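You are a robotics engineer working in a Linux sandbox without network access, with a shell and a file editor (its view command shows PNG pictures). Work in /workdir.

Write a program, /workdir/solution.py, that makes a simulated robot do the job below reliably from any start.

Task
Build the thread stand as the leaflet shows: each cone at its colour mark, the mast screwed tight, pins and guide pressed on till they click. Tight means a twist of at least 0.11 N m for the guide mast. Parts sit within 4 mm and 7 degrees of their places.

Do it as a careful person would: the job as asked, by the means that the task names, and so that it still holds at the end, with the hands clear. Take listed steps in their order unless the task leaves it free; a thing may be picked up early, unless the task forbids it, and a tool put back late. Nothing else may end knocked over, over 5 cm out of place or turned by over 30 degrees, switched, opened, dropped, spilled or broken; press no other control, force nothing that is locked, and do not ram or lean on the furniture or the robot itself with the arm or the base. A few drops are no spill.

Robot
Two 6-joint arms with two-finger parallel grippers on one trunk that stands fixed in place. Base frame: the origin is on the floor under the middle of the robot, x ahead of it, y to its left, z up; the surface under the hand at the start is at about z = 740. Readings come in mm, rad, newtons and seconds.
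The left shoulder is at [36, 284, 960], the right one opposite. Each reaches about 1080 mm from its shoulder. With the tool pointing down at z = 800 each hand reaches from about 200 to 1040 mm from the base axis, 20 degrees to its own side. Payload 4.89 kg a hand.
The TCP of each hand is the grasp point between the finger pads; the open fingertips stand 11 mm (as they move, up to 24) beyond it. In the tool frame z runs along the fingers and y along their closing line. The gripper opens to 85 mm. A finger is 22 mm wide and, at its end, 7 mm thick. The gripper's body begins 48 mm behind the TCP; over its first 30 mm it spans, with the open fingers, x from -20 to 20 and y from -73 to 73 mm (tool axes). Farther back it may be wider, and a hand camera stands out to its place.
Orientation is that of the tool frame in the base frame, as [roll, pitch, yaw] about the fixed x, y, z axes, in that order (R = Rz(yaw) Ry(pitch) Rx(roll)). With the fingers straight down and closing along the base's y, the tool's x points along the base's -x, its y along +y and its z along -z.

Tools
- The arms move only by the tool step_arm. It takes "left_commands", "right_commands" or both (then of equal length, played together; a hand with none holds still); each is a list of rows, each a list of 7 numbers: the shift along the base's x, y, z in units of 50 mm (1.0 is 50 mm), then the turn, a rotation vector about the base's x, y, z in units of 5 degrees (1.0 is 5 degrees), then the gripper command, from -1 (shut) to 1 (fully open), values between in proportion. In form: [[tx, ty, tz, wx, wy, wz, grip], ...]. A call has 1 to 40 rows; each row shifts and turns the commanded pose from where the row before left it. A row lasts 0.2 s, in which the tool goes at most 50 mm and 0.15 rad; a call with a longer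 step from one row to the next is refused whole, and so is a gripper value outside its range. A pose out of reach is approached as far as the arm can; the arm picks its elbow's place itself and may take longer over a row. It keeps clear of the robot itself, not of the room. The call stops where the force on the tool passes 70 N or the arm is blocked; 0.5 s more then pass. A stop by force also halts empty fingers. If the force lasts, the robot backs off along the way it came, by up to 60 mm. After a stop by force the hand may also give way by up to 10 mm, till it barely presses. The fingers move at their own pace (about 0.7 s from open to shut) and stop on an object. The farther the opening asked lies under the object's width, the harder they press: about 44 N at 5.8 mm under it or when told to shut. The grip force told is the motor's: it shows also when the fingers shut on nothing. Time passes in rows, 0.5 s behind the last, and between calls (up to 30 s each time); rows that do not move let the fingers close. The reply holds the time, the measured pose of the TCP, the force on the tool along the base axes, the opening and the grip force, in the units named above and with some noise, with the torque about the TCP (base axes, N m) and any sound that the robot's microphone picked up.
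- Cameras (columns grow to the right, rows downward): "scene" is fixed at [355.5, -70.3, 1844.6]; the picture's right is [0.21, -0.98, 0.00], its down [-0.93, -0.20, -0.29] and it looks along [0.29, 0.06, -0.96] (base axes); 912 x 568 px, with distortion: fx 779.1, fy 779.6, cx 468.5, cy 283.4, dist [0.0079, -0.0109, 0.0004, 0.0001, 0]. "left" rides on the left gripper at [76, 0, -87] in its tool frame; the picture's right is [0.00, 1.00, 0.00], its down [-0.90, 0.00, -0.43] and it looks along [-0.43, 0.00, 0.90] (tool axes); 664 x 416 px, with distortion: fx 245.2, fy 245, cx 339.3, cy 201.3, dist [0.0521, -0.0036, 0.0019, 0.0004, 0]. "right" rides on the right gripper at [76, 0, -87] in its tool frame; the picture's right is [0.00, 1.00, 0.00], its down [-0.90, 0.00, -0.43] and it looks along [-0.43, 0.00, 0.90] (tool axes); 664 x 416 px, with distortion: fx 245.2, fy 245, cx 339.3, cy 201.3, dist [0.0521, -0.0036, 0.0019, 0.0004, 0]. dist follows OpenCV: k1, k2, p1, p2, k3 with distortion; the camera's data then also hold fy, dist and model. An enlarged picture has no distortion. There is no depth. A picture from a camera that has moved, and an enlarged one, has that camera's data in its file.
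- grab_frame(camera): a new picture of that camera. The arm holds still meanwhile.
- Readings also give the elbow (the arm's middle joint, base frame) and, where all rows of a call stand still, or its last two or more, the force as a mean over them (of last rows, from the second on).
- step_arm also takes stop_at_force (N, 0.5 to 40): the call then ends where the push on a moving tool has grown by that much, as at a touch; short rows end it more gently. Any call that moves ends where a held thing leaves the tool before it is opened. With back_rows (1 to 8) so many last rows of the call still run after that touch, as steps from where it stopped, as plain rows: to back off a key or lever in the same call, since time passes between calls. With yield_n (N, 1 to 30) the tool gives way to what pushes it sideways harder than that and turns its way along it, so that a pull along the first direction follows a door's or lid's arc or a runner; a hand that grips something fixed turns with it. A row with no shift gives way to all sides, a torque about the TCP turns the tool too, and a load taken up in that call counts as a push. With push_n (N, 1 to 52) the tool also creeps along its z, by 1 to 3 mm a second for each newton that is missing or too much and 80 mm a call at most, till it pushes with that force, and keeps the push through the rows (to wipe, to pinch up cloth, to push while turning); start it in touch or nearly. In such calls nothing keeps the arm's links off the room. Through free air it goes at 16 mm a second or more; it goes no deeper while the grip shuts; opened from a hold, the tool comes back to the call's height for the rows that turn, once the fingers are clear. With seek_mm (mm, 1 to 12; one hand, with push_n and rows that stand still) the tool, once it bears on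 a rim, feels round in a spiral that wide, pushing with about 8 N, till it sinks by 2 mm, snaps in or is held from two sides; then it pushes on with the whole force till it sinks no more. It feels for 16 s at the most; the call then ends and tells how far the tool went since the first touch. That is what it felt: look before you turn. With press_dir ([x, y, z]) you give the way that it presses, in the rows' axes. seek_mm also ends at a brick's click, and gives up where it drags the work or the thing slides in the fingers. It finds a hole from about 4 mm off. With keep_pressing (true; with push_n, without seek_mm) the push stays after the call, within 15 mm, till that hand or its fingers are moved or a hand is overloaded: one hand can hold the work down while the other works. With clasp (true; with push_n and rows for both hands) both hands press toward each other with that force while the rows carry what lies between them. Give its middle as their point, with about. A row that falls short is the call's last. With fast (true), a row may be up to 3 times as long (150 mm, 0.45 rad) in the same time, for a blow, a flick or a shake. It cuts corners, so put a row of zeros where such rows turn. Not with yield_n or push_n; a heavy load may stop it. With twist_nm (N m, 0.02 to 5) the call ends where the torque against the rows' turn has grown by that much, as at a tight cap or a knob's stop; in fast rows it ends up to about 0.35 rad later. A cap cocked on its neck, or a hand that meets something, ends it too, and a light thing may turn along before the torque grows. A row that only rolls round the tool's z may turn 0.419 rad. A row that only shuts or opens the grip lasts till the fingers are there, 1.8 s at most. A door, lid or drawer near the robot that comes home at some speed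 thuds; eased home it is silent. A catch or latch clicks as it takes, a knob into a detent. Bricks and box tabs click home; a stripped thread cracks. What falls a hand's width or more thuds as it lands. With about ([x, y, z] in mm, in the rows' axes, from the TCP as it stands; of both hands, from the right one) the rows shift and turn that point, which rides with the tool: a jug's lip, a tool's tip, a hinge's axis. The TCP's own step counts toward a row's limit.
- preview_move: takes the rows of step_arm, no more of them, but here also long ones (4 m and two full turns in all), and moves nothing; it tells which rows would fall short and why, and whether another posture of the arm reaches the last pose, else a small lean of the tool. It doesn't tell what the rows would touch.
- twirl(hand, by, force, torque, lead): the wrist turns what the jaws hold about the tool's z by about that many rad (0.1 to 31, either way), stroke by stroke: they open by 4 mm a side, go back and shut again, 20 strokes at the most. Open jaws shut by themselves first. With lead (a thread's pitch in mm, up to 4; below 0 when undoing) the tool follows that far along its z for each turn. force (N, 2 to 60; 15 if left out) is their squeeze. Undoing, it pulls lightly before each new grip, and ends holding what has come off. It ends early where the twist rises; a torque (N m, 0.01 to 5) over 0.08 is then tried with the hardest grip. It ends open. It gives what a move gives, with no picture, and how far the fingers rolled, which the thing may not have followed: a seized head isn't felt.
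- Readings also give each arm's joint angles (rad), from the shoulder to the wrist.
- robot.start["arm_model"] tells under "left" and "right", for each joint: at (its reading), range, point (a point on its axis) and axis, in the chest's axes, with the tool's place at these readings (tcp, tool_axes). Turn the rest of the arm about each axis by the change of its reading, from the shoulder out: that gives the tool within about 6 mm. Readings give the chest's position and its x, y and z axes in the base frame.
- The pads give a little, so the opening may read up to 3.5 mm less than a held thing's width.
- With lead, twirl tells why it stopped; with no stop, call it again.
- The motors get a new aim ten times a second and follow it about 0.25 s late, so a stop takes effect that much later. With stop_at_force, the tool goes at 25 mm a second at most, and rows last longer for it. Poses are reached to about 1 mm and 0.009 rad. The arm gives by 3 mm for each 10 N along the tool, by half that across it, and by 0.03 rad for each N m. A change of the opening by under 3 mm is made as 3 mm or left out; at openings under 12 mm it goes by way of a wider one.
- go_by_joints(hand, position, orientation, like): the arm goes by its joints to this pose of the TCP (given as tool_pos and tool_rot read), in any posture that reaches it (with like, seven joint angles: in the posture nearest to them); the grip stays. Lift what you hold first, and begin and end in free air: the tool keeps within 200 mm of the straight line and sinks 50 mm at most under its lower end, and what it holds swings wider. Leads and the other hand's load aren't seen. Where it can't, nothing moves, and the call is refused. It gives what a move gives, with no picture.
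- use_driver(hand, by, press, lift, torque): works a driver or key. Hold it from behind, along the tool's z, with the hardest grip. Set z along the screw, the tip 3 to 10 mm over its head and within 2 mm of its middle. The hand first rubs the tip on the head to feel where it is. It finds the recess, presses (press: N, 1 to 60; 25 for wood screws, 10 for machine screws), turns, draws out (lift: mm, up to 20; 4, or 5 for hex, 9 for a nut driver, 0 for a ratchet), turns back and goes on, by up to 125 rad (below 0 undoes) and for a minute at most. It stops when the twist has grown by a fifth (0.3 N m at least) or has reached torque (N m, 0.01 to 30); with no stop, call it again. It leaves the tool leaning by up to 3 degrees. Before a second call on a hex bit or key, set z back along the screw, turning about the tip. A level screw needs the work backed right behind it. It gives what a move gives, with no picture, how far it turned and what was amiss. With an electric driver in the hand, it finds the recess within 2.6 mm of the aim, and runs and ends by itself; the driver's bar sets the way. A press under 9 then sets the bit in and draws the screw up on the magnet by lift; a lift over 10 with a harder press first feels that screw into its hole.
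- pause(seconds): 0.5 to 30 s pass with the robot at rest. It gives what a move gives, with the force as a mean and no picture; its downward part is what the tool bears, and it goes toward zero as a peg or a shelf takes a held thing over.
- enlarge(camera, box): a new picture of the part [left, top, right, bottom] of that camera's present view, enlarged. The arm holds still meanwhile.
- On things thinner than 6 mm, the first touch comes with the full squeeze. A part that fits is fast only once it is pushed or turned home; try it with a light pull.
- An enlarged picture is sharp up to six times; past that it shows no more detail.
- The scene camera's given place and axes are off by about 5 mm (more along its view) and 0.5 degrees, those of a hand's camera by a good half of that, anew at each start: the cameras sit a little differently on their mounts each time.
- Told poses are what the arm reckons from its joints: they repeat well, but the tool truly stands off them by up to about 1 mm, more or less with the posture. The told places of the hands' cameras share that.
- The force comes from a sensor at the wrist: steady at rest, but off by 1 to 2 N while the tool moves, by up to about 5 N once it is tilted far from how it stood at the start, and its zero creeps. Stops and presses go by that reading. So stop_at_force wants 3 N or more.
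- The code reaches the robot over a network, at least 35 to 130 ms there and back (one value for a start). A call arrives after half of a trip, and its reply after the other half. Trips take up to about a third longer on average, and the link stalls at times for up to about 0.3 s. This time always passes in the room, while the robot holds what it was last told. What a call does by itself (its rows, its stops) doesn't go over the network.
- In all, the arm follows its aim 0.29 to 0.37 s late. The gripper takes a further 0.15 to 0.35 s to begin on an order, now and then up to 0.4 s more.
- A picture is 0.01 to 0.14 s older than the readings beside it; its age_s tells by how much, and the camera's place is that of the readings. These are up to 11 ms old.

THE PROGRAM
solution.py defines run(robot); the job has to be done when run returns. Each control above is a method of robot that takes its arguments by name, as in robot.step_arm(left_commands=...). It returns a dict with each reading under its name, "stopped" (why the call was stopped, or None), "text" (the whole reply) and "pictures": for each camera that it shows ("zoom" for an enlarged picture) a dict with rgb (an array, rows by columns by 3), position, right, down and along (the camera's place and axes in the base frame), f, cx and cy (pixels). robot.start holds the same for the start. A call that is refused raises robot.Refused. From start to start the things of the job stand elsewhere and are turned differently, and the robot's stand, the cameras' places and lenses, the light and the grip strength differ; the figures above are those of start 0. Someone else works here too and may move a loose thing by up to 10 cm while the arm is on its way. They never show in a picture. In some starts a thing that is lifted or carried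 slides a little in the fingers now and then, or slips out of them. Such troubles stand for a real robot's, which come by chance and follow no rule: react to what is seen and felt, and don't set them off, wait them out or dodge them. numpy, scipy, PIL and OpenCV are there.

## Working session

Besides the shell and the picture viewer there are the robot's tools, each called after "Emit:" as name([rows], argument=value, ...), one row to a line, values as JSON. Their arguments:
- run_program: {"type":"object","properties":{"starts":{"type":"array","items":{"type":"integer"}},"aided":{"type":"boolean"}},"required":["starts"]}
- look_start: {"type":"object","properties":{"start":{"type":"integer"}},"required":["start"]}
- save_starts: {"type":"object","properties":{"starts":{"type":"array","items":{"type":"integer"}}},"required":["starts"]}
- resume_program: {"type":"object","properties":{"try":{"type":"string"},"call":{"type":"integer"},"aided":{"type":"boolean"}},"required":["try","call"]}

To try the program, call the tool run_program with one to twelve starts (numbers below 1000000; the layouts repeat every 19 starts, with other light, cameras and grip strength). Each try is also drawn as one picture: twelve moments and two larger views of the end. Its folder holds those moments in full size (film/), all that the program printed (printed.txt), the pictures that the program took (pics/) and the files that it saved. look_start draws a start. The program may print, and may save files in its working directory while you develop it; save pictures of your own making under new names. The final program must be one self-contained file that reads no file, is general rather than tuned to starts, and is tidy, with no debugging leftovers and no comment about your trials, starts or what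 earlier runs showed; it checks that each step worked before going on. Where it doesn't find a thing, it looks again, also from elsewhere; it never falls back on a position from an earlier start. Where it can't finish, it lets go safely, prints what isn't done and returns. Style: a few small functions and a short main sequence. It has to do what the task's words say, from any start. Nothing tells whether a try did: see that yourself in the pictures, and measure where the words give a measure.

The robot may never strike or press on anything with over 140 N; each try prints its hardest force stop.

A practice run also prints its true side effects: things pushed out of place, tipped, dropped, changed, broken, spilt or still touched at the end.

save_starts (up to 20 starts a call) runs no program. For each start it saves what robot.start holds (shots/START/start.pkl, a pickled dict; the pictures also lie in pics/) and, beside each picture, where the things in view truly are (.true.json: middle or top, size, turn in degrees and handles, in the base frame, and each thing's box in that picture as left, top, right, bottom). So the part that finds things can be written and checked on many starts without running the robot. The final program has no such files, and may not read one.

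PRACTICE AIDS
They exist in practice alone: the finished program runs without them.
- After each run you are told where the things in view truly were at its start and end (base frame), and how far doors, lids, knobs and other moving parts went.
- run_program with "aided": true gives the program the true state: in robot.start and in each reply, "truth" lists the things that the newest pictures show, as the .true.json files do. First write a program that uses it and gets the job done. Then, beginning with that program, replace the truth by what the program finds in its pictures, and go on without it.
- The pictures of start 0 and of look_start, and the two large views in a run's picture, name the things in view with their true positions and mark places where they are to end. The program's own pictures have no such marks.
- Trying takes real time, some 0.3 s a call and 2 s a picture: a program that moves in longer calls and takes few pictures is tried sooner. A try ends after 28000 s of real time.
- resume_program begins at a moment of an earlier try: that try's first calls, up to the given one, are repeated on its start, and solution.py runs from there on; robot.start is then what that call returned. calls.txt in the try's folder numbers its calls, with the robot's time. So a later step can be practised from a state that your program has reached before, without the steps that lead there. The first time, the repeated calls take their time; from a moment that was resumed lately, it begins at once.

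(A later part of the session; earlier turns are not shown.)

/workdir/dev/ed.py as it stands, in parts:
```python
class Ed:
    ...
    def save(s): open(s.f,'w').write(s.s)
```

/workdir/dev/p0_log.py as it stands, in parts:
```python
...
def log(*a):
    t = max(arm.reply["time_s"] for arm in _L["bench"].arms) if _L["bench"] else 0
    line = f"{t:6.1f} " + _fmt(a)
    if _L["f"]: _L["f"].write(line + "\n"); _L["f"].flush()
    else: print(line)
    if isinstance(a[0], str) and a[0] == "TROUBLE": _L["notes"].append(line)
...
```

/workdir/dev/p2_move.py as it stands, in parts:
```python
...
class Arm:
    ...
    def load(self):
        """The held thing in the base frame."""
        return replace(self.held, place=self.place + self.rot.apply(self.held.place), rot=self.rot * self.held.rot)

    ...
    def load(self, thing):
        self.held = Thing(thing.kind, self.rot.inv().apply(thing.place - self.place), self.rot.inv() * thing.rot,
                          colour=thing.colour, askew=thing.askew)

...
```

Emit:
run_program(starts=[320,321,322,323,324,325,326,327,328,329], aided=true)

```text
start 320: the program ran to its end; ended at 1162 s after 684 calls; force stops 0; side effects: none; picture: runs/028_start320/film.png
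truly, at the start (base frame, mm): spool dish middle [513.0, -48.0, 745.0], turned -136.0 degrees; felt pad middle [578.0, 394.0, 744.0], turned 167.0 degrees; cone holder middle [581.0, -520.0, 760.0], turned 96.0 degrees; yellow thread cone middle [878.0, -370.0, 795.0], turned 121.0 degrees; spool dish middle [787.0, 397.0, 745.0], turned 65.0 degrees; felt pad middle [542.0, 66.0, 744.0], turned 24.0 degrees; cone holder middle [736.0, -311.0, 760.0], turned 151.0 degrees; red thread cone middle [746.0, -591.0, 795.0], turned 79.0 degrees; spool dish middle [597.0, 248.0, 745.0], turned 90.0 degrees; felt pad middle [506.0, 149.0, 744.0], turned 161.0 degrees; cone holder middle [757.0, -463.0, 760.0], turned -177.0 degrees; blue thread cone middle [639.0, -333.0, 795.0], turned 111.0 degrees; spool pin middle [802.0, 275.0, 798.0], turned -112.0 degrees; spool pin middle [784.0, 231.0, 798.0], turned -112.0 degrees; spool pin middle [766.0, 186.0, 798.0], turned -112.0 degrees; guide mast middle [747.0, 136.0, 841.0], turned -112.0 degrees
truly, at the end (base frame, mm): spool dish middle [655.0, 10.0, 766.0], turned -150.0 degrees; cone holder middle [654.0, -85.0, 793.0], turned 111.0 degrees; yellow thread cone middle [655.0, 10.0, 828.0], turned 122.0 degrees; spool dish middle [655.0, -180.0, 766.0], turned 50.0 degrees; felt pad middle [655.0, 10.0, 769.0], turned 39.0 degrees; red thread cone middle [654.0, -85.0, 828.0], turned 154.0 degrees; spool dish middle [655.0, -86.0, 766.0], turned 77.0 degrees; felt pad middle [656.0, -85.0, 769.0], turned 162.0 degrees; blue thread cone middle [656.0, -180.0, 828.0], turned 80.0 degrees; spool pin middle [655.0, -85.0, 800.0], turned -21.0 degrees; guide mast middle [727.0, -85.0, 856.0], turned -58.0 degrees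; thread guide middle [693.0, -85.0, 946.0], turned -90.0 degrees
['pin', 'dish', 'holder', 'mast'] None
  82.8 TROUBLE the pin is not in the jaws
  92.8 TROUBLE the pin is not at its place
 283.6 TROUBLE the dish is not in the jaws
 292.2 TROUBLE the dish is not at its place
 562.8 TROUBLE the holder is not in the jaws
 571.4 TROUBLE the holder is not at its place
 781.8 TROUBLE the mast is not in the jaws
 788.9 TROUBLE the mast is not at its place

start 321: the program ran to its end; ended at 319 s after 238 calls; force stops 0; side effects: none; picture: runs/028_start321/film.png
truly, at the start (base frame, mm): spool dish middle [677.0, 358.0, 745.0], turned 37.0 degrees; felt pad middle [638.0, 232.0, 744.0], turned 172.0 degrees; cone holder middle [1004.0, -391.0, 760.0], turned 89.0 degrees; yellow thread cone middle [909.0, -325.0, 795.0], turned 128.0 degrees; spool dish middle [743.0, 456.0, 745.0], turned 156.0 degrees; felt pad middle [577.0, -40.0, 744.0], turned 0.0 degrees; cone holder middle [715.0, -226.0, 760.0], turned -4.0 degrees; red thread cone middle [781.0, -302.0, 795.0], turned -76.0 degrees; spool dish middle [638.0, 494.0, 745.0], turned -95.0 degrees; felt pad middle [583.0, 346.0, 744.0], turned -173.0 degrees; cone holder middle [875.0, -194.0, 760.0], turned 71.0 degrees; blue thread cone middle [858.0, -38.0, 795.0], turned 158.0 degrees; spool pin middle [835.0, 403.0, 798.0], turned -79.0 degrees; spool pin middle [844.0, 355.0, 798.0], turned -79.0 degrees; spool pin middle [853.0, 308.0, 798.0], turned -79.0 degrees; guide mast middle [863.0, 255.0, 841.0], turned -79.0 degrees
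truly, at the end (base frame, mm): spool dish middle [677.0, 358.0, 745.0], turned 37.0 degrees; felt pad middle [638.0, 232.0, 744.0], turned 172.0 degrees; cone holder middle [1004.0, -391.0, 760.0], turned 89.0 degrees; yellow thread cone middle [909.0, -325.0, 795.0], turned 128.0 degrees; spool dish middle [743.0, 456.0, 745.0], turned 156.0 degrees; felt pad middle [577.0, -40.0, 744.0], turned 0.0 degrees; cone holder middle [715.0, -226.0, 760.0], turned -4.0 degrees; red thread cone middle [781.0, -302.0, 795.0], turned -76.0 degrees; spool dish middle [638.0, 494.0, 745.0], turned -95.0 degrees; felt pad middle [583.0, 346.0, 744.0], turned -173.0 degrees; cone holder middle [875.0, -194.0, 760.0], turned 71.0 degrees; blue thread cone middle [858.0, -38.0, 795.0], turned 158.0 degrees; spool pin middle [706.0, 110.0, 800.0], turned -19.0 degrees; spool pin middle [773.0, 178.0, 760.0], turned -23.0 degrees; spool pin middle [853.0, 308.0, 798.0], turned -79.0 degrees; guide mast middle [863.0, 255.0, 841.0], turned -79.0 degrees
['pin', 'holder', 'guide'] 10
Stopped: the next pin is not to be found. Not done: pin, pin, dish, dish, dish, pad, pad, pad, holder, holder, holder, mast, cone, cone, cone, guide
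 110.7 TROUBLE the pin is not in the jaws
 116.8 TROUBLE the pin is not at its place
 160.4 TROUBLE the next pin is not to be found
 209.6 TROUBLE the next pin is not to be found
 261.9 TROUBLE the next pin is not to be found
 314.4 TROUBLE the next pin is not to be found

start 322: the program ran to its end; ended at 1613 s after 1000 calls; force stops 0; side effects: none; picture: runs/028_start322/film.png
truly, at the start (base frame, mm): spool dish middle [559.0, 88.0, 745.0], turned -83.0 degrees; felt pad middle [575.0, -47.0, 744.0], turned 111.0 degrees; cone holder middle [563.0, -176.0, 760.0], turned -132.0 degrees; yellow thread cone middle [719.0, -335.0, 795.0], turned -84.0 degrees; spool dish middle [531.0, 179.0, 745.0], turned 13.0 degrees; felt pad middle [769.0, 402.0, 744.0], turned 152.0 degrees; cone holder middle [689.0, -441.0, 760.0], turned -148.0 degrees; red thread cone middle [712.0, -552.0, 795.0], turned 103.0 degrees; spool dish middle [618.0, 271.0, 745.0], turned 33.0 degrees; felt pad middle [688.0, 127.0, 744.0], turned 41.0 degrees; cone holder middle [957.0, -525.0, 760.0], turned 97.0 degrees; blue thread cone middle [907.0, -378.0, 795.0], turned -79.0 degrees; spool pin middle [833.0, 294.0, 798.0], turned -109.0 degrees; spool pin middle [818.0, 249.0, 798.0], turned -109.0 degrees; spool pin middle [802.0, 203.0, 798.0], turned -109.0 degrees; guide mast middle [785.0, 152.0, 841.0], turned -109.0 degrees
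truly, at the end (base frame, mm): spool dish middle [706.0, 10.0, 766.0], turned -83.0 degrees; felt pad middle [705.0, 10.0, 769.0], turned 112.0 degrees; yellow thread cone middle [706.0, 11.0, 828.0], turned -113.0 degrees; spool dish middle [704.0, -85.0, 766.0], turned 13.0 degrees; red thread cone middle [705.0, -85.0, 828.0], turned 58.0 degrees; spool dish middle [705.0, -180.0, 766.0], turned 75.0 degrees; felt pad middle [704.0, -84.0, 769.0], turned 38.0 degrees; blue thread cone middle [704.0, -180.0, 828.0], turned -94.0 degrees; guide mast middle [777.0, -85.0, 856.0], turned -76.0 degrees; thread guide middle [732.0, -122.0, 809.0], turned -135.0 degrees
['holder', 'cone', 'guide'] 10
Stopped: the next guide is not to be found. Not done: guide
 198.9 TROUBLE the dish is not in the jaws
 209.8 TROUBLE the dish is not at its place
 378.1 TROUBLE the holder is not in the jaws
 386.6 TROUBLE the holder is not at its place
 690.4 TROUBLE the cone is not in the jaws
 697.0 TROUBLE the cone is not at its place
 856.5 TROUBLE the guide is not in the jaws
 863.4 TROUBLE the guide is not at its place

start 323: the program ran to its end; ended at 1208 s after 963 calls; force stops 0; side effects: none; picture: runs/028_start323/film.png
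truly, at the start (base frame, mm): spool dish middle [577.0, 142.0, 745.0], turned -148.0 degrees; felt pad middle [806.0, -92.0, 744.0], turned 76.0 degrees; cone holder middle [634.0, -333.0, 760.0], turned -92.0 degrees; yellow thread cone middle [729.0, -286.0, 795.0], turned -30.0 degrees; spool dish middle [519.0, 31.0, 745.0], turned -31.0 degrees; felt pad middle [560.0, 271.0, 744.0], turned -52.0 degrees; cone holder middle [776.0, -545.0, 760.0], turned -90.0 degrees; red thread cone middle [743.0, -381.0, 795.0], turned -16.0 degrees; spool dish middle [856.0, 284.0, 745.0], turned -34.0 degrees; felt pad middle [729.0, 307.0, 744.0], turned -164.0 degrees; cone holder middle [881.0, -426.0, 760.0], turned 4.0 degrees; blue thread cone middle [822.0, -240.0, 795.0], turned 87.0 degrees; spool pin middle [810.0, 182.0, 798.0], turned -89.0 degrees; spool pin middle [811.0, 134.0, 798.0], turned -89.0 degrees; spool pin middle [812.0, 86.0, 798.0], turned -89.0 degrees; guide mast middle [813.0, 32.0, 841.0], turned -89.0 degrees
truly, at the end (base frame, mm): spool dish middle [655.0, -86.0, 766.0], turned -51.0 degrees; felt pad middle [655.0, 10.0, 769.0], turned 95.0 degrees; cone holder middle [654.0, 10.0, 793.0], turned -93.0 degrees; yellow thread cone middle [729.0, -286.0, 795.0], turned -30.0 degrees; spool dish middle [654.0, 10.0, 766.0], turned -50.0 degrees; felt pad middle [655.0, -85.0, 769.0], turned -65.0 degrees; cone holder middle [655.0, -179.0, 793.0], turned -90.0 degrees; red thread cone middle [743.0, -381.0, 795.0], turned -16.0 degrees; spool dish middle [655.0, -180.0, 766.0], turned -51.0 degrees; felt pad middle [656.0, -180.0, 769.0], turned -158.0 degrees; cone holder middle [655.0, -85.0, 793.0], turned 4.0 degrees; blue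 thread cone middle [822.0, -240.0, 795.0], turned 87.0 degrees; spool pin middle [654.0, 10.0, 800.0], turned -29.0 degrees; spool pin middle [655.0, -85.0, 800.0], turned -30.0 degrees; spool pin middle [655.0, -180.0, 799.0], turned -43.0 degrees; guide mast middle [840.0, -58.0, 783.0], turned -88.0 degrees
['dish', 'mast', 'cone', 'guide'] 10
Stopped: the mast cannot be fitted. Not done: mast, cone, cone, cone, guide
 171.5 TROUBLE the dish is not between the jaws
 225.8 TROUBLE the dish is not in the jaws
 236.1 TROUBLE the dish is not at its place
 577.4 TROUBLE the mast is not in the jaws
 585.3 TROUBLE the mast is not at its place
 681.4 TROUBLE the next mast is not to be found
 711.2 TROUBLE the next mast is not to be found
 738.5 TROUBLE the mast is not in the jaws

start 324: the program ran to its end; ended at 1336 s after 766 calls; force stops 0; side effects: stand cone yellow on the floor; picture: runs/028_start324/film.png
truly, at the start (base frame, mm): spool dish middle [705.0, 187.0, 745.0], turned 102.0 degrees; felt pad middle [575.0, 86.0, 744.0], turned 24.0 degrees; cone holder middle [617.0, -61.0, 760.0], turned -12.0 degrees; yellow thread cone middle [901.0, -340.0, 795.0], turned 127.0 degrees; spool dish middle [934.0, 27.0, 745.0], turned 8.0 degrees; felt pad middle [612.0, 269.0, 744.0], turned 126.0 degrees; cone holder middle [916.0, -69.0, 760.0], turned 64.0 degrees; red thread cone middle [993.0, -486.0, 795.0], turned -176.0 degrees; spool dish middle [753.0, 442.0, 745.0], turned 62.0 degrees; felt pad middle [616.0, 378.0, 744.0], turned -9.0 degrees; cone holder middle [774.0, -383.0, 760.0], turned 176.0 degrees; blue thread cone middle [645.0, -228.0, 795.0], turned -103.0 degrees; spool pin middle [804.0, 310.0, 798.0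], turned -59.0 degrees; spool pin middle [829.0, 268.0, 798.0], turned -59.0 degrees; spool pin middle [853.0, 227.0, 798.0], turned -59.0 degrees; guide mast middle [881.0, 181.0, 841.0], turned -59.0 degrees
truly, at the end (base frame, mm): spool dish middle [755.0, -35.0, 766.0], turned 91.0 degrees; felt pad middle [756.0, 60.0, 769.0], turned 21.0 degrees; cone holder middle [755.0, 60.0, 793.0], turned -43.0 degrees; yellow thread cone middle [466.0, 103.0, 25.0], turned 49.0 degrees; spool dish middle [756.0, 60.0, 766.0], turned 39.0 degrees; felt pad middle [756.0, -35.0, 769.0], turned 113.0 degrees; cone holder middle [756.0, -36.0, 793.0], turned -158.0 degrees; red thread cone middle [993.0, -486.0, 795.0], turned -176.0 degrees; spool dish middle [755.0, -130.0, 766.0], turned 107.0 degrees; felt pad middle [756.0, -130.0, 769.0], turned 9.0 degrees; cone holder middle [754.0, -130.0, 793.0], turned 176.0 degrees; blue thread cone middle [645.0, -228.0, 795.0], turned -103.0 degrees; spool pin middle [755.0, 60.0, 799.0], turned -14.0 degrees; spool pin middle [756.0, -36.0, 800.0], turned -30.0 degrees; spool pin middle [755.0, -130.0, 800.0], turned 1.0 degrees; guide mast middle [827.0, -35.0, 856.0], turned -16.0 degrees
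['holder', 'mast', 'cone'] None
Stopped: the yellow cone is not to be found. Not done: cone, cone, cone, guide
 267.9 TROUBLE the pad is not in the jaws
 414.2 TROUBLE the holder is not in the jaws
 423.7 TROUBLE the holder is not at its place
 610.4 TROUBLE the mast is not in the jaws
 618.5 TROUBLE the mast is not at its place
 690.7 TROUBLE the mast is not in the jaws
 750.0 TROUBLE no clear way
 957.7 TROUBLE the cone is not in the jaws

start 325: the program ran to its end; ended at 1039 s after 590 calls; force stops 0; side effects: none; picture: runs/028_start325/film.png
truly, at the start (base frame, mm): spool dish middle [542.0, -207.0, 745.0], turned 1.0 degrees; felt pad middle [584.0, 354.0, 744.0], turned 131.0 degrees; cone holder middle [499.0, -93.0, 760.0], turned -135.0 degrees; yellow thread cone middle [914.0, -478.0, 795.0], turned -121.0 degrees; spool dish middle [577.0, 145.0, 745.0], turned 96.0 degrees; felt pad middle [673.0, 128.0, 744.0], turned 124.0 degrees; cone holder middle [794.0, -616.0, 760.0], turned -108.0 degrees; red thread cone middle [664.0, -615.0, 795.0], turned -73.0 degrees; spool dish middle [512.0, 252.0, 745.0], turned 40.0 degrees; felt pad middle [523.0, -2.0, 744.0], turned -44.0 degrees; cone holder middle [769.0, -399.0, 760.0], turned -180.0 degrees; blue thread cone middle [663.0, -380.0, 795.0], turned 28.0 degrees; spool pin middle [815.0, 249.0, 798.0], turned -105.0 degrees; spool pin middle [803.0, 202.0, 798.0], turned -105.0 degrees; spool pin middle [791.0, 156.0, 798.0], turned -105.0 degrees; guide mast middle [778.0, 103.0, 841.0], turned -105.0 degrees
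truly, at the end (base frame, mm): spool dish middle [655.0, -39.0, 766.0], turned -16.0 degrees; felt pad middle [655.0, -230.0, 769.0], turned 146.0 degrees; yellow thread cone middle [655.0, -40.0, 828.0], turned -56.0 degrees; spool dish middle [655.0, -135.0, 766.0], turned 94.0 degrees; felt pad middle [655.0, -135.0, 769.0], turned 138.0 degrees; cone holder middle [655.0, -230.0, 793.0], turned -77.0 degrees; red thread cone middle [656.0, -135.0, 828.0], turned -28.0 degrees; spool dish middle [654.0, -230.0, 766.0], turned 56.0 degrees; felt pad middle [656.0, -40.0, 769.0], turned -17.0 degrees; cone holder middle [654.0, -135.0, 793.0], turned 177.0 degrees; blue thread cone middle [655.0, -230.0, 828.0], turned 72.0 degrees; spool pin middle [655.0, -135.0, 800.0], turned -149.0 degrees; spool pin middle [655.0, -230.0, 800.0], turned 0.0 degrees; guide mast middle [727.0, -135.0, 856.0], turned -16.0 degrees; thread guide middle [693.0, -135.0, 946.0], turned -90.0 degrees
['pad', 'mast', 'cone'] None
 273.7 TROUBLE the pad is not in the jaws
 283.1 TROUBLE the pad is not at its place
 457.0 TROUBLE the holder is not between the jaws
 564.0 TROUBLE the mast is not in the jaws
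 570.8 TROUBLE the mast is not at its place
 807.0 TROUBLE the cone is not in the jaws
 900.0 TROUBLE the cone is not in the jaws
 906.8 TROUBLE the cone is not at its place

start 326: the program ran to its end; ended at 257 s after 227 calls; force stops 0; side effects: none; picture: runs/028_start326/film.png
truly, at the start (base frame, mm): spool dish middle [804.0, 70.0, 745.0], turned -84.0 degrees; felt pad middle [503.0, 28.0, 744.0], turned 100.0 degrees; cone holder middle [652.0, -434.0, 760.0], turned -105.0 degrees; yellow thread cone middle [829.0, -159.0, 795.0], turned -104.0 degrees; spool dish middle [749.0, 543.0, 745.0], turned -80.0 degrees; felt pad middle [585.0, 436.0, 744.0], turned -177.0 degrees; cone holder middle [829.0, -65.0, 760.0], turned -125.0 degrees; red thread cone middle [832.0, -245.0, 795.0], turned -15.0 degrees; spool dish middle [506.0, 262.0, 745.0], turned 113.0 degrees; felt pad middle [648.0, 302.0, 744.0], turned -93.0 degrees; cone holder middle [786.0, -394.0, 760.0], turned 176.0 degrees; blue thread cone middle [733.0, -169.0, 795.0], turned 179.0 degrees; spool pin middle [736.0, 406.0, 798.0], turned -91.0 degrees; spool pin middle [736.0, 358.0, 798.0], turned -91.0 degrees; spool pin middle [735.0, 310.0, 798.0], turned -91.0 degrees; guide mast middle [734.0, 256.0, 841.0], turned -91.0 degrees
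truly, at the end (base frame, mm): spool dish middle [804.0, 70.0, 745.0], turned -84.0 degrees; felt pad middle [503.0, 28.0, 744.0], turned 100.0 degrees; cone holder middle [652.0, -434.0, 760.0], turned -105.0 degrees; yellow thread cone middle [829.0, -159.0, 795.0], turned -104.0 degrees; spool dish middle [749.0, 543.0, 745.0], turned -80.0 degrees; felt pad middle [585.0, 436.0, 744.0], turned -177.0 degrees; cone holder middle [829.0, -65.0, 760.0], turned -125.0 degrees; red thread cone middle [832.0, -245.0, 795.0], turned -15.0 degrees; spool dish middle [506.0, 262.0, 745.0], turned 113.0 degrees; felt pad middle [648.0, 302.0, 744.0], turned -93.0 degrees; cone holder middle [786.0, -394.0, 760.0], turned 176.0 degrees; blue thread cone middle [733.0, -169.0, 795.0], turned 179.0 degrees; spool pin middle [655.0, 160.0, 799.0], turned -13.0 degrees; spool pin middle [655.0, 65.0, 799.0], turned -150.0 degrees; spool pin middle [688.0, 227.0, 746.0], turned -107.0 degrees; guide mast middle [736.0, 256.0, 841.0], turned -91.0 degrees
['pin', 'dish', 'holder', 'mast', 'cone', 'guide'] None
Stopped: no arm can get at the pin. Not done: pin, dish, dish, dish, pad, pad, pad, holder, holder, holder, mast, cone, cone, cone, guide
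 150.9 TROUBLE the pin is not in the jaws
 157.9 TROUBLE the pin is not at its place
 240.0 TROUBLE no arm can get at the pin
 247.4 TROUBLE no arm can get at the pin
 249.7 TROUBLE no arm can get at the pin
 252.0 TROUBLE no arm can get at the pin

start 327: the program ran to its end; ended at 1768 s after 1133 calls; force stops 0; side effects: none; picture: runs/028_start327/film.png
truly, at the start (base frame, mm): spool dish middle [719.0, 384.0, 745.0], turned -94.0 degrees; felt pad middle [879.0, 51.0, 744.0], turned 83.0 degrees; cone holder middle [604.0, -108.0, 760.0], turned 148.0 degrees; yellow thread cone middle [750.0, -405.0, 795.0], turned 174.0 degrees; spool dish middle [652.0, 251.0, 745.0], turned -83.0 degrees; felt pad middle [607.0, 409.0, 744.0], turned 158.0 degrees; cone holder middle [531.0, -195.0, 760.0], turned 36.0 degrees; red thread cone middle [787.0, -496.0, 795.0], turned 134.0 degrees; spool dish middle [557.0, 55.0, 745.0], turned -85.0 degrees; felt pad middle [588.0, 164.0, 744.0], turned 128.0 degrees; cone holder middle [947.0, -519.0, 760.0], turned -95.0 degrees; blue thread cone middle [842.0, -376.0, 795.0], turned 173.0 degrees; spool pin middle [796.0, 249.0, 798.0], turned -90.0 degrees; spool pin middle [796.0, 201.0, 798.0], turned -90.0 degrees; spool pin middle [796.0, 153.0, 798.0], turned -90.0 degrees; guide mast middle [796.0, 99.0, 841.0], turned -90.0 degrees
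truly, at the end (base frame, mm): spool dish middle [705.0, -180.0, 766.0], turned -45.0 degrees; felt pad middle [706.0, 10.0, 769.0], turned 65.0 degrees; yellow thread cone middle [705.0, 10.0, 828.0], turned 179.0 degrees; spool dish middle [704.0, -85.0, 766.0], turned -83.0 degrees; felt pad middle [706.0, -180.0, 769.0], turned 148.0 degrees; red thread cone middle [706.0, -84.0, 828.0], turned 179.0 degrees; spool dish middle [705.0, 11.0, 766.0], turned -101.0 degrees; felt pad middle [704.0, -85.0, 769.0], turned 126.0 degrees; blue thread cone middle [706.0, -180.0, 828.0], turned 112.0 degrees; guide mast middle [777.0, -85.0, 856.0], turned -132.0 degrees; thread guide middle [644.0, -121.0, 779.0], turned -108.0 degrees
['pin', 'mast', 'cone', 'guide'] 10
Stopped: the next guide is not to be found. Not done: guide
  84.5 TROUBLE the pin is not in the jaws
  95.0 TROUBLE the pin is not at its place
 193.4 TROUBLE the pin is not in the jaws
 200.0 TROUBLE the pin is not at its place
 528.7 TROUBLE the pad is not in the jaws
 539.8 TROUBLE the pad is not at its place
 684.1 TROUBLE the mast is not in the jaws
 690.7 TROUBLE the mast is not at its place

start 328: the program ran to its end; ended at 1532 s after 1027 calls; force stops 0; side effects: none; picture: runs/028_start328/film.png
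truly, at the start (base frame, mm): spool dish middle [476.0, -100.0, 745.0], turned -35.0 degrees; felt pad middle [431.0, 37.0, 744.0], turned 164.0 degrees; cone holder middle [758.0, -219.0, 760.0], turned -32.0 degrees; yellow thread cone middle [696.0, -300.0, 795.0], turned -5.0 degrees; spool dish middle [454.0, 321.0, 745.0], turned 147.0 degrees; felt pad middle [458.0, 154.0, 744.0], turned 0.0 degrees; cone holder middle [698.0, -381.0, 760.0], turned 134.0 degrees; red thread cone middle [750.0, -501.0, 795.0], turned 30.0 degrees; spool dish middle [658.0, 498.0, 745.0], turned -13.0 degrees; felt pad middle [549.0, 543.0, 744.0], turned -20.0 degrees; cone holder middle [882.0, -375.0, 760.0], turned -33.0 degrees; blue thread cone middle [871.0, -246.0, 795.0], turned 19.0 degrees; spool pin middle [751.0, 351.0, 798.0], turned -100.0 degrees; spool pin middle [743.0, 303.0, 798.0], turned -100.0 degrees; spool pin middle [734.0, 256.0, 798.0], turned -100.0 degrees; guide mast middle [725.0, 203.0, 841.0], turned -100.0 degrees
truly, at the end (base frame, mm): spool dish middle [606.0, 110.0, 766.0], turned -53.0 degrees; yellow thread cone middle [605.0, 110.0, 828.0], turned -4.0 degrees; spool dish middle [605.0, 15.0, 766.0], turned 152.0 degrees; red thread cone middle [603.0, 15.0, 828.0], turned 135.0 degrees; spool dish middle [606.0, -80.0, 766.0], turned -33.0 degrees; blue thread cone middle [605.0, -79.0, 828.0], turned -11.0 degrees; guide mast middle [677.0, 15.0, 856.0], turned -100.0 degrees; thread guide middle [624.0, -20.0, 768.0], turned -76.0 degrees
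['pin', 'guide'] None
Stopped: the next guide is not to be found. Not done: guide
 143.1 TROUBLE the pin is not in the jaws
 151.4 TROUBLE the pin is not at its place
 268.6 TROUBLE the pin is not in the jaws
 277.9 TROUBLE the pin is not at its place
 970.8 TROUBLE the guide is not in the jaws
 977.9 TROUBLE the guide is not at its place
1115.4 TROUBLE the next guide is not to be found
1253.8 TROUBLE the next guide is not to be found

start 329: the program ran to its end; ended at 1445 s after 890 calls; force stops 0; side effects: none; picture: runs/028_start329/film.png
truly, at the start (base frame, mm): spool dish middle [526.0, 19.0, 745.0], turned 141.0 degrees; felt pad middle [585.0, 418.0, 744.0], turned 96.0 degrees; cone holder middle [627.0, -223.0, 760.0], turned 38.0 degrees; yellow thread cone middle [940.0, -302.0, 795.0], turned -92.0 degrees; spool dish middle [622.0, 242.0, 745.0], turned 98.0 degrees; felt pad middle [458.0, 362.0, 744.0], turned 99.0 degrees; cone holder middle [819.0, -107.0, 760.0], turned 81.0 degrees; red thread cone middle [805.0, -424.0, 795.0], turned 176.0 degrees; spool dish middle [526.0, 509.0, 745.0], turned -106.0 degrees; felt pad middle [798.0, 502.0, 744.0], turned -78.0 degrees; cone holder middle [807.0, -250.0, 760.0], turned 156.0 degrees; blue thread cone middle [713.0, -221.0, 795.0], turned 88.0 degrees; spool pin middle [770.0, 372.0, 798.0], turned -102.0 degrees; spool pin middle [760.0, 325.0, 798.0], turned -102.0 degrees; spool pin middle [750.0, 278.0, 798.0], turned -102.0 degrees; guide mast middle [739.0, 225.0, 841.0], turned -102.0 degrees
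truly, at the end (base frame, mm): spool dish middle [654.0, 110.0, 766.0], turned 129.0 degrees; felt pad middle [656.0, 15.0, 769.0], turned 74.0 degrees; cone holder middle [627.0, -223.0, 760.0], turned 38.0 degrees; yellow thread cone middle [940.0, -302.0, 795.0], turned -92.0 degrees; spool dish middle [655.0, 15.0, 766.0], turned 95.0 degrees; felt pad middle [649.0, 96.0, 791.0], turned -34.0 degrees; cone holder middle [652.0, 109.0, 836.0], turned 76.0 degrees; red thread cone middle [805.0, -424.0, 795.0], turned 176.0 degrees; spool dish middle [654.0, -80.0, 766.0], turned -120.0 degrees; felt pad middle [655.0, -80.0, 769.0], turned -74.0 degrees; cone holder middle [807.0, -250.0, 760.0], turned 156.0 degrees; blue thread cone middle [713.0, -221.0, 795.0], turned 88.0 degrees; spool pin middle [653.0, 110.0, 800.0], turned -28.0 degrees; spool pin middle [656.0, 17.0, 800.0], turned -28.0 degrees; spool pin middle [656.0, -80.0, 800.0], turned 97.0 degrees; guide mast middle [739.0, 225.0, 841.0], turned -102.0 degrees
['pin', 'mast', 'cone'] None
Stopped: the next holder is not to be found. Not done: holder, holder, holder, mast, cone, cone, cone, guide
 139.9 TROUBLE the pin is not in the jaws
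 146.1 TROUBLE the pin is not at its place
 372.1 TROUBLE the pad is not in the jaws
 380.7 TROUBLE the pad is not at its place
 444.4 TROUBLE the pad is not in the jaws
 454.6 TROUBLE the pad is not at its place
 558.9 TROUBLE the pad does not sit right
 565.8 TROUBLE the pad does not sit right
```

```bash
cd /workdir
ls runs/028_start321/film | tail -4; python3 - <<'EOF'
from PIL import Image, ImageDraw
import glob,sys,json,numpy as np
sys.path.insert(0,'/workdir/dev'); import data
T=[]
for s in (321,322,323,326,327,328,329,324):
    d=f'/workdir/runs/028_start{s}'; f=sorted(glob.glob(d+'/film/*'))
    im=Image.open([x for x in f if 'scene' in x or True][-1]); print(s,[x.split('/')[-1] for x in f[-3:]],im.size)
EOF
```

```text
08_196s.png
09_233s.png
10_276s.png
11_319s.png
321 ['09_233s.png', '10_276s.png', '11_319s.png'] (640, 400)
322 ['09_1179s.png', '10_1381s.png', '11_1613s.png'] (640, 400)
323 ['09_855s.png', '10_1060s.png', '11_1208s.png'] (640, 400)
326 ['09_187s.png', '10_219s.png', '11_257s.png'] (640, 400)
327 ['09_1252s.png', '10_1467s.png', '11_1768s.png'] (640, 400)
328 ['09_1100s.png', '10_1356s.png', '11_1532s.png'] (640, 400)
329 ['09_1021s.png', '10_1258s.png', '11_1445s.png'] (640, 400)
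324 ['09_970s.png', '10_1196s.png', '11_1336s.png'] (640, 400)
```

```bash
cd /workdir; cat > dev/ends.py <<'EOF'
"""python3 dev/ends.py RUN start:x,y ... -> view/m.png: crops of the last film frame round a base-frame point"""
from PIL import Image, ImageDraw
import glob,sys,json,numpy as np
T=[]
for a in sys.argv[2:]:
    s,p=a.split(':'); p=np.array([float(v) for v in p.split(',')]+[770.])[:3]
    d=f'/workdir/runs/{sys.argv[1]}_start{s}'; im=Image.open(sorted(glob.glob(d+'/film/*'))[-1])
    js=sorted(glob.glob(d+'/pics/*scene.json'))
    c=json.load(open(js[0] if js else '/workdir/start0/pics/000_scene.json'))
    q=p-np.array(c['position']); z=q@c['along']; k=640/912
    u,v=(c['cx']+c['f']*(q@c['right'])/z)*k,(c['cy']+c['f']*(q@c['down'])/z)*k
    t=im.crop((int(u-60),int(v-50),int(u+60),int(v+50))).resize((360,300),Image.LANCZOS); ImageDraw.Draw(t).text((4,4),s,fill='yellow'); T.append(t)
M=Image.new('RGB',(360*min(4,len(T)),300*((len(T)+3)//4)))
for i,t in enumerate(T): M.paste(t,(360*(i%4),300*(i//4)))
M.save('/workdir/view/m.png')
EOF
python3 dev/ends.py 028 321:773,178 322:732,-122 323:840,-58 326:688,227 327:644,-121 328:624,-20 329:649,96 324:755,0 && echo ok
```

```text
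ok
```

View /workdir/view/m.png

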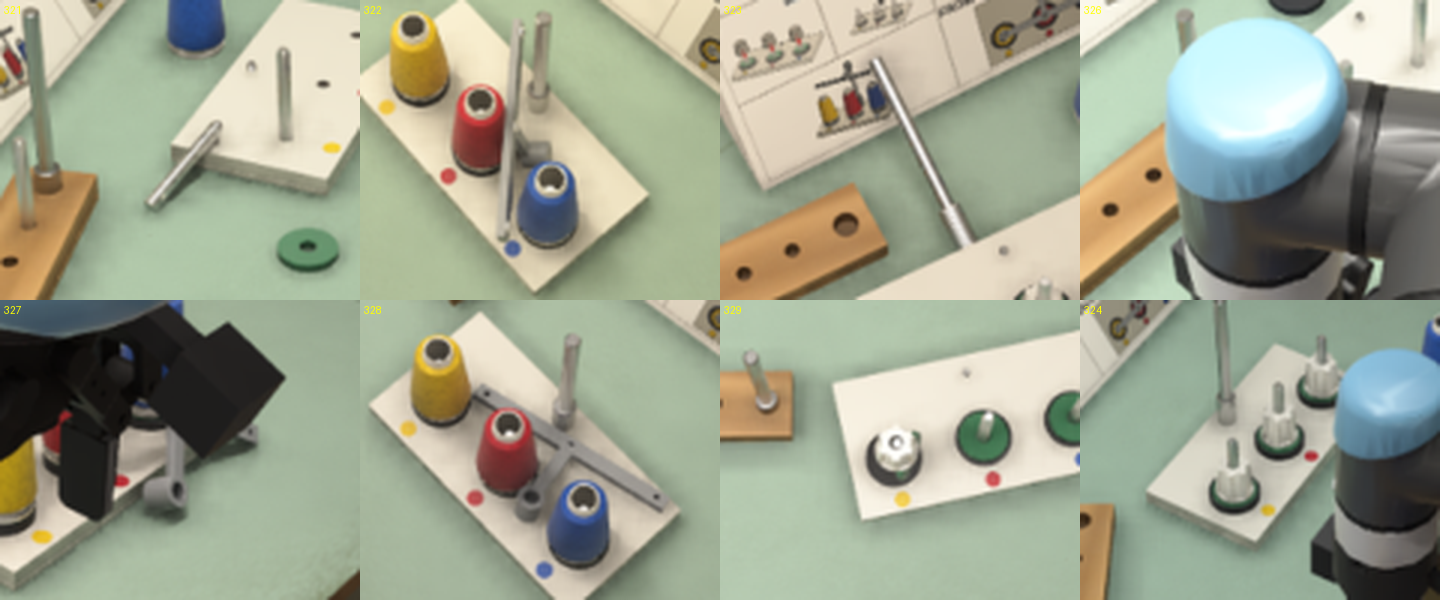

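```bash
cd /workdir; python3 - <<'EOF'
import glob,collections
C=collections.Counter(); n=0
for r in ('014','015','016','017','019','026','027'):
    for d in glob.glob(f'runs/{r}_start*'):
        try: L=[l[7:].strip() for l in open(d+'/log.txt')]
        except: continue
        if any('DROPPED' in l for l in L) or 'x' in '': continue
        n+=1
        for a,b in zip(L,L[1:]+['']):
            if a.startswith('TROUBLE') and 'not in the jaws' in a: C[a.split()[2]]+=1
print(n,C)
EOF
echo 321; awk '$1>116 && $1<165' runs/028_start321/log.txt | cut -c1-150 | head -24; echo 326;  awk '$1>157' runs/028_start326/log.txt | grep -v plate | cut -c1-150 | head -30; echo 329; awk '$1>440 && $1<660' runs/028_start329/log.txt | grep -v "plate\|aimed\|postures" | cut -c1-150 | head -50
```

```text
46 Counter({'pad': 13, 'cone': 9, 'pin': 4, 'mast': 2, 'guide': 1, 'holder': 1})
321
 116.8   truth pin [0.9 95.0 1.3] tilt 2 yaw -19.0
 116.8 CONFIRM pin [-1.5 -0.7 -12.9] [1.1 -1.1 -0.0] 0.09 1
 116.8 TROUBLE the pin is not at its place
 121.5 plate [(([0.3, 0.1, 0.0]), 0.98), (([0.3, 0.0, 0.0]), 0.99), (([0.2, -0.2, 0.0]), 0.99)]
 123.5   truth pin [70.9 199.0  7.8] tilt 2 yaw -19.0
 123.5   postures [0.17]
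 123.5 stray pin [638.8 -90.2 792.5] 0.81 -> False [642.8 -87.1 792.5] 0 0.17 [137.3]
 123.5   truth pin [139.9 136.0  7.8] tilt 2 yaw -19.0
 123.5   postures [0.29]
 123.5 stray pin [569.8 -27.2 792.5] 0.75 -> False [570.4 -21.7 792.5] 0 0.29 [184.8]
 123.5   truth pin [-78.1 168.0 -13.2] tilt 2 yaw -19.0
 123.5   postures [0.11]
 123.5 stray pin [787.8 -59.2 813.5] 0.56 -> False [805.5 -55.8 813.5] 0 0.11 [21.4]
 123.5   truth pin [-18.1 -43.0 -13.2] tilt 2 yaw -19.0
 123.5   postures [0.15]
 123.5 stray pin [727.8 151.8 813.5] 0.5 -> False [729.2 138.7 813.5] 0 0.15 [29.8]
 123.5   truth pin [-8.1 -2.0 14.3] tilt 74 yaw -23.0
 123.5   postures [0.53, 0.58]
 123.5 stray pin [784.8 178.8 746.0] 0.77 -> True [784.2 179.2 746.0] -101 0.58 [64.3]
 123.5   truth pin [119.9 -171.6  14.3] tilt 74 yaw -23.0
 123.5   postures [0.37, 0.46]
 123.5 stray pin [656.8 348.4 746.0] 0.61 -> True [635.2 350.7 746.0] 179 0.46 [236.5]
 123.5 new pin [794.2 230.7 746.0] 0.58
 123.5 grasp pin left [786.4 190.5 764.9 79.0  0.0  0.0] 6
326
 157.9   truth pin [-1.2 94.3 1.4] tilt 1 yaw -150.0
 157.9 CONFIRM pin [-2.7 -0.8 -11.8] [1.1 -1.0 0.0] 0.07 1
 157.9 TROUBLE the pin is not at its place
 165.8   truth pin [ 5.0 -115.7 -45.1] tilt 90 yaw -107.0
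 165.8   postures [0.21]
 165.8 stray pin [684.5 341.0 792.5] 0.88 -> False [693.1 327.3 792.5] 0 0.21 [166.3]
 165.8   truth pin [64.2 102.5  7.9] tilt 1 yaw -150.0
 165.8   postures [0.17]
 165.8 stray pin [592.2 -39.2 792.5] 0.69 -> False [592.6 -37.5 792.5] 0 0.17 [114.3]
 165.8   truth pin [-127.2  2.4  54.4] tilt 1 yaw -150.0
 165.8   postures [0.24, 0.15]
 165.8 stray pin [783.7 60.9 746.0] 0.67 -> True [757.1 65.9 746.0] 5 0.24 [47.8]
 165.8   truth pin [38.9 -52.9  1.4] tilt 90 yaw -107.0
 165.8   postures [0.22, 0.23]
 165.8 stray pin [650.5 278.2 746.0] 0.62 -> True [657.1 256.4 746.0] 101 0.23 [46.7]
 165.8   truth pin [-73.5 -0.7 33.4] tilt 1 yaw -150.0
 165.8   postures [0.47, 0.41]
 165.8 stray pin [730.0 64.0 767.0] 0.3 -> True [740.6 66.0 767.0] 4 0.47 [31.2]
 171.7   truth pin [-45.5 -209.7 -45.1] tilt 90 yaw -107.0
 171.7   postures [0.12]
 171.7 stray pin [735.0 435.0 792.5] 0.81 -> False [733.9 437.0 792.5] 0 0.12 [233.5]
 171.7   truth pin [93.5 -205.7 -45.1] tilt 90 yaw -107.0
 171.7   postures [0.25]
 171.7 stray pin [596.0 431.0 792.5] 0.75 -> False [600.3 430.1 792.5] 0 0.25 [270.8]
 171.7   truth pin [-85.5 -10.7 -13.1] tilt 1 yaw -13.0
 171.7   postures [0.16]
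 171.7 stray pin [742.0 169.0 813.5] 0.44 -> False [748.0 186.8 813.5] 0 0.16 [89.8]
 171.7   truth pin [41.1 -52.7  1.4] tilt 90 yaw -107.0
 171.7   postures [0.05, 0.09]
 171.7 stray pin [648.3 278.0 746.0] 0.67 -> True [643.3 269.5 746.0] 100 0.09 [58.9]
329
 441.9   reply left None stopped in row 3 (left hand): the held thing left the tool; the commanded pose is now the measured one [658.7 107.7 879.8  0.
 444.4 tap (0, 0) [0.1 -0.2 -4.3] [0.9 -1.0 0.4]
 444.4 TROUBLE the pad is not in the jaws
 451.5   truth pad [31.1 12.4 4.7] tilt 20 yaw 102.0
 451.5 CONFIRM pad [-0.6 0.9 0.7] [0.0 0.0 0.0] 0.38 0.12
 454.6   truth pad [31.1 12.4 4.7] tilt 20 yaw 102.0
 454.6 CONFIRM pad [-0.3 -1.8 -1.0] [0.0 0.0 0.0] 0.4 0.08
 454.6 TROUBLE the pad is not at its place
 461.8   truth pad [-0.5 -2.6 10.2] tilt 180 yaw -108.0
 461.8 stray pad [665.0 65.0 765.0] 0.91 -> False [668.8 66.8 765.0] 0 0.63 [38.0]
 461.8   truth pad [4.5 -6.6 8.2] tilt 20 yaw 102.0
 461.8 stray pad [683.0 128.0 765.0] 0.33 -> False [686.2 124.3 765.0] 0 0.43 [27.5]
 461.8 new pad [668.8 66.8 761.0] 0.63
 461.8 grasp pad left [668.8 66.8 785.3 -75.0  0.0  0.0] 20
 466.6   truth pad [-4.2 -4.4 10.2] tilt 180 yaw -108.0
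 466.6 seen [666.0 63.4 761.0] [-2.8 -3.4 0.0] 0.0 0.55
 471.9   truth pad [-1.5 -0.9 10.2] tilt 180 yaw -108.0
 471.9 low [-0.2 -0.3 0.2 0.0 -0.0 -0.1] [-1.5 -3.5 0.0] 0.08
 487.5 set pad [520.0 110.2 737.3] [-0.0 -0.0 1.0] [517.3 110.1 762.2  0.4  0.1  0.0]
 494.8   truth pad [3.0 -5.1 8.2] tilt 20 yaw 102.0
 494.8 stray pad [684.5 126.5 765.0] 0.33 -> False [686.1 123.8 765.0] 0 0.47 [27.2]
 498.5   truth pad [7.5 14.4 8.2] tilt 20 yaw 102.0
 498.5 stray pad [680.0 107.0 765.0] 0.31 -> False [691.3 125.6 765.0] 0 0.63 [32.6]
 498.5 new pad [691.3 125.6 761.0] 0.63
 498.5 grasp pad left [689.0 124.3 786.6 30.0  8.0  0.0] 19
 503.0   truth pad [-3.8 -4.2 8.2] tilt 20 yaw 102.0
 503.0 seen [689.7 125.3 761.0] [-1.6 -0.3 0.0] 0.0 0.17
 529.9 grasp pad right [520.0 110.2 764.3 30.0  0.0  0.0] 36
 535.1   truth pad [0.1 -0.8 0.2] tilt 180 yaw -30.0
 535.1 seen [517.5 111.4 740.0] [-2.5 1.2 0.0] -0.0 0.75
 539.1   truth pad [0.0 -2.0 0.2] tilt 180 yaw -30.0
 539.1 low [0.2 -0.2 0.8 -0.0 -0.1 -0.0] [0.0 -0.1 0.0] 0.63
 547.0   truth pin [-0.2 -1.5 1.2] tilt 0 yaw -28.0
 547.0 socket [0.9 0.2 0.0] 0.65
 547.0   truth pad [-0.1 -1.5 0.7] tilt 180 yaw -63.0
 547.0 held [0.1 -0.2 1.9][0.0 -0.3 0.0] 0.66 | [1.6 -0.2 0.0][-0.0 -2.0 0.0] 0.64 | 
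 551.8 tap (0, 0) [0.7 -0.4 -4.8] [-0.1 0.9 -0.2]
 555.9 slid [-1.2 0.7 0.1] [-0.5 0.6 0.1] 45.2 
 558.9   truth pad [1.1 -1.6 12.7] tilt 168 yaw -63.0
 558.9 CONFIRM pad [3.2 1.0 4.5] [0.0 0.0 0.0] 0.3 0.88
 558.9 TROUBLE the pad does not sit right
 565.8   truth pad [1.1 -1.6 12.7] tilt 168 yaw -63.0
 565.8 CONFIRM pad [3.5 -1.2 4.5] [0.0 0.0 0.0] 0.31 0.88
 565.8 TROUBLE the pad does not sit right
 572.7   truth pad [1.1 -1.6 12.7] tilt 168 yaw -63.0
 572.7 CONFIRM pad [3.5 0.4 4.4] [0.0 0.0 0.0] 0.28 0.83
 572.7 TROUBLE the pad does not sit right
 579.6   truth pad [1.1 -1.6 12.7] tilt 168 yaw -63.0
 579.6 CONFIRM pad [3.6 1.4 2.9] [0.0 0.0 0.0] 0.32 0.83
 579.6 == ('pad', 1)
```

```bash
cd /workdir; python3 - <<'EOF'
import glob,collections
for r in ('014','015','016','017','019','026','027','028'):
    for d in sorted(glob.glob(f'runs/{r}_start*')):
        try: L=[l.rstrip() for l in open(d+'/log.txt')]
        except: continue
        for i,l in enumerate(L):
            if 'TROUBLE' in l and 'not in the jaws' in l and 'pad' not in l:
                j=max(k for k in range(i) if ' grasp ' in L[k])
                if any('DROPPED' in x for x in L[j:i]): continue
                rep=[x for x in L[j:i] if 'reply' in x]
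                g=L[j].split('grasp')[1]
                print(d[5:].replace('_start',':'),g[:52],'|',(rep[-1].split('one')[-1][:44] if rep else 'no reply'), 'thud' in ''.join(rep))
EOF
grep -h " held " runs/02[67]*/log.txt | grep FAR | cut -c1-170
```

```text
014:2  cone right [914.5 -478.5 838.0 -75.0  0.0  0.0] 38 |  [716.2 -237.1 1000.7 -30.4  0.2  0.2] [0.5  True
015:15  pin left [792.0 321.6 827.0 -45.0  0.0  0.0] 39 |  [712.3 13.3 950.8 -0.2  0.1  0.3] [0.3 0.2  True
019:209  pin left [812.4 85.1 826.8 -90.0 16.0  0.0] 32 |  [619.4 -117.5 961.0  -5.2  16.0  -0.0] [1.1 True
019:210  cone right [989.9 -489.1 837.9 -15.0  8.0  0.0] 37 |  [789.4 -211.1 1000.9  14.0  8.4  -0.4] [-0. True
019:210  cone right [645.8 -229.2 838.0 -15.0  0.0  0.0] 38 |  [641.5 -232.9 868.7 -14.8  0.0  -0.1] [-0.7 False
019:210  guide right [580.1 -490.9 767.9 -140.1  8.0  0.0] 3 |  [521.5 -464.9 884.8 -134.5  8.1  -0.1] [-0. True
019:216  cone right [725.4 -363.9 838.0 -15.0  0.0  0.0] 39 |  [676.0 -193.1 972.2 -30.4  0.3  -0.2] [-1.3 False
019:216  cone right [690.5 -349.9 771.1 -89.9 -49.5  0.0] 33 | no reply False
019:217  pin left [827.1 206.4 827.0 -60.0  0.0  0.0] 38 |  [678.9 14.0 959.4 -12.6 -0.3  0.1] [0.2 0.3 True
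019:219  cone right [781.0 -348.0 838.0  0.0  0.0  0.0] 37 |  [699.5 -205.0 1000.5  0.2  0.5  -0.5] [-0.2 True
019:219  cone right [849.2 -445.6 837.9 -60.0  8.0  0.0] 35 |  [763.4 -386.8 1000.6 -48.0  8.3  -0.1] [-0. True
027:246  mast left [781.9 152.0 901.0  0.0  0.0  0.0] 37 |  [782.9 45.0 959.9 -0.1  0.2 -0.1] [-0.8 -0. False
027:246  mast left [783.4 127.2 895.0  0.0  0.0  0.0] 36 |  [783.8  3.9 959.8 -0.0  0.2 -0.1] [0.0 -1.2 False
027:246  cone right [706.4 -557.1 837.9 -15.0  8.0  0.0] 37 |  [706.9 -550.2 868.5 -15.1  8.0  -0.0] [0.2  False
027:247  holder right [878.8 -424.8 780.0  0.0  0.0  0.0] 37 |  [804.2 -304.4 920.7  -0.3  0.2  -0.2] [0.6  True
027:252  pin left [726.2 260.7 826.6 -60.0 24.0  0.0] 32 |  [609.0 130.0 959.9 -31.1 24.1  0.2] [-0.6 0 True
027:252  cone right [689.0 -297.5 838.0  0.0  0.0  0.0] 40 |  [663.4 -146.6 899.8  -0.2  0.2  -0.2] [0.4  False
028:322  dish left [529.6 178.1 762.0 -15.0  0.0  0.0] 39 |  [625.5 48.5 817.2 -14.8  0.1  0.3] [-0.6 0. False
028:323  mast left [418.0 419.5 763.4 -88.2 -56.5  0.0] 34 | no reply False
028:323  mast left [418.4 450.2 765.4 -88.1 -46.5  0.0] 31 | no reply False
028:323  mast left [409.9 109.1 766.8 -88.2 -36.5  0.0] 27 | no reply False
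028:323  mast left [417.9 422.5 763.4 -88.3 -56.5  0.0] 33 | no reply False
028:324  mast left [618.1 62.9 765.4 110.1 -46.5  0.0] 36 |  [573.1 120.7 862.7 10.5 36.6  0.1] [-0.7 -1 False
028:325  cone right [913.2 -478.2 838.0 -75.0  0.0  0.0] 38 | no reply False
028:327  pin left [798.4 250.3 827.0 -75.0  0.0  0.0] 39 |  [685.4 133.3 881.1 -29.7  0.2  0.1] [0.0 0. False
028:328  pin left [586.5 299.6 821.0  0.0  0.0  0.0] 37 |  [538.6 125.8 880.4 -0.1  0.1  0.5] [1.1 -0. False
 292.1 held [1.9 -0.4 -3.1][-0.0 -2.2 -0.0] 0.64 | [2.4 -0.4 -3.9][0.1 -3.2 -0.0] 0.66 | FAR
 253.4 held [-1.5 -0.1 2.3][-0.1 0.4 0.0] 0.62 | [-1.5 -0.1 2.4][-0.0 0.5 0.0] 0.62 | FAR
 162.0 held [-0.5 1.5 -2.4][0.2 -1.0 0.0] 0.80 | [-0.5 1.6 -2.4][0.2 -1.2 -0.0] 0.81 | FAR
 241.8 held [-0.7 1.5 2.7][0.0 0.6 -0.0] 0.64 | [-1.0 1.5 3.1][0.0 0.9 0.0] 0.65 | FAR
```

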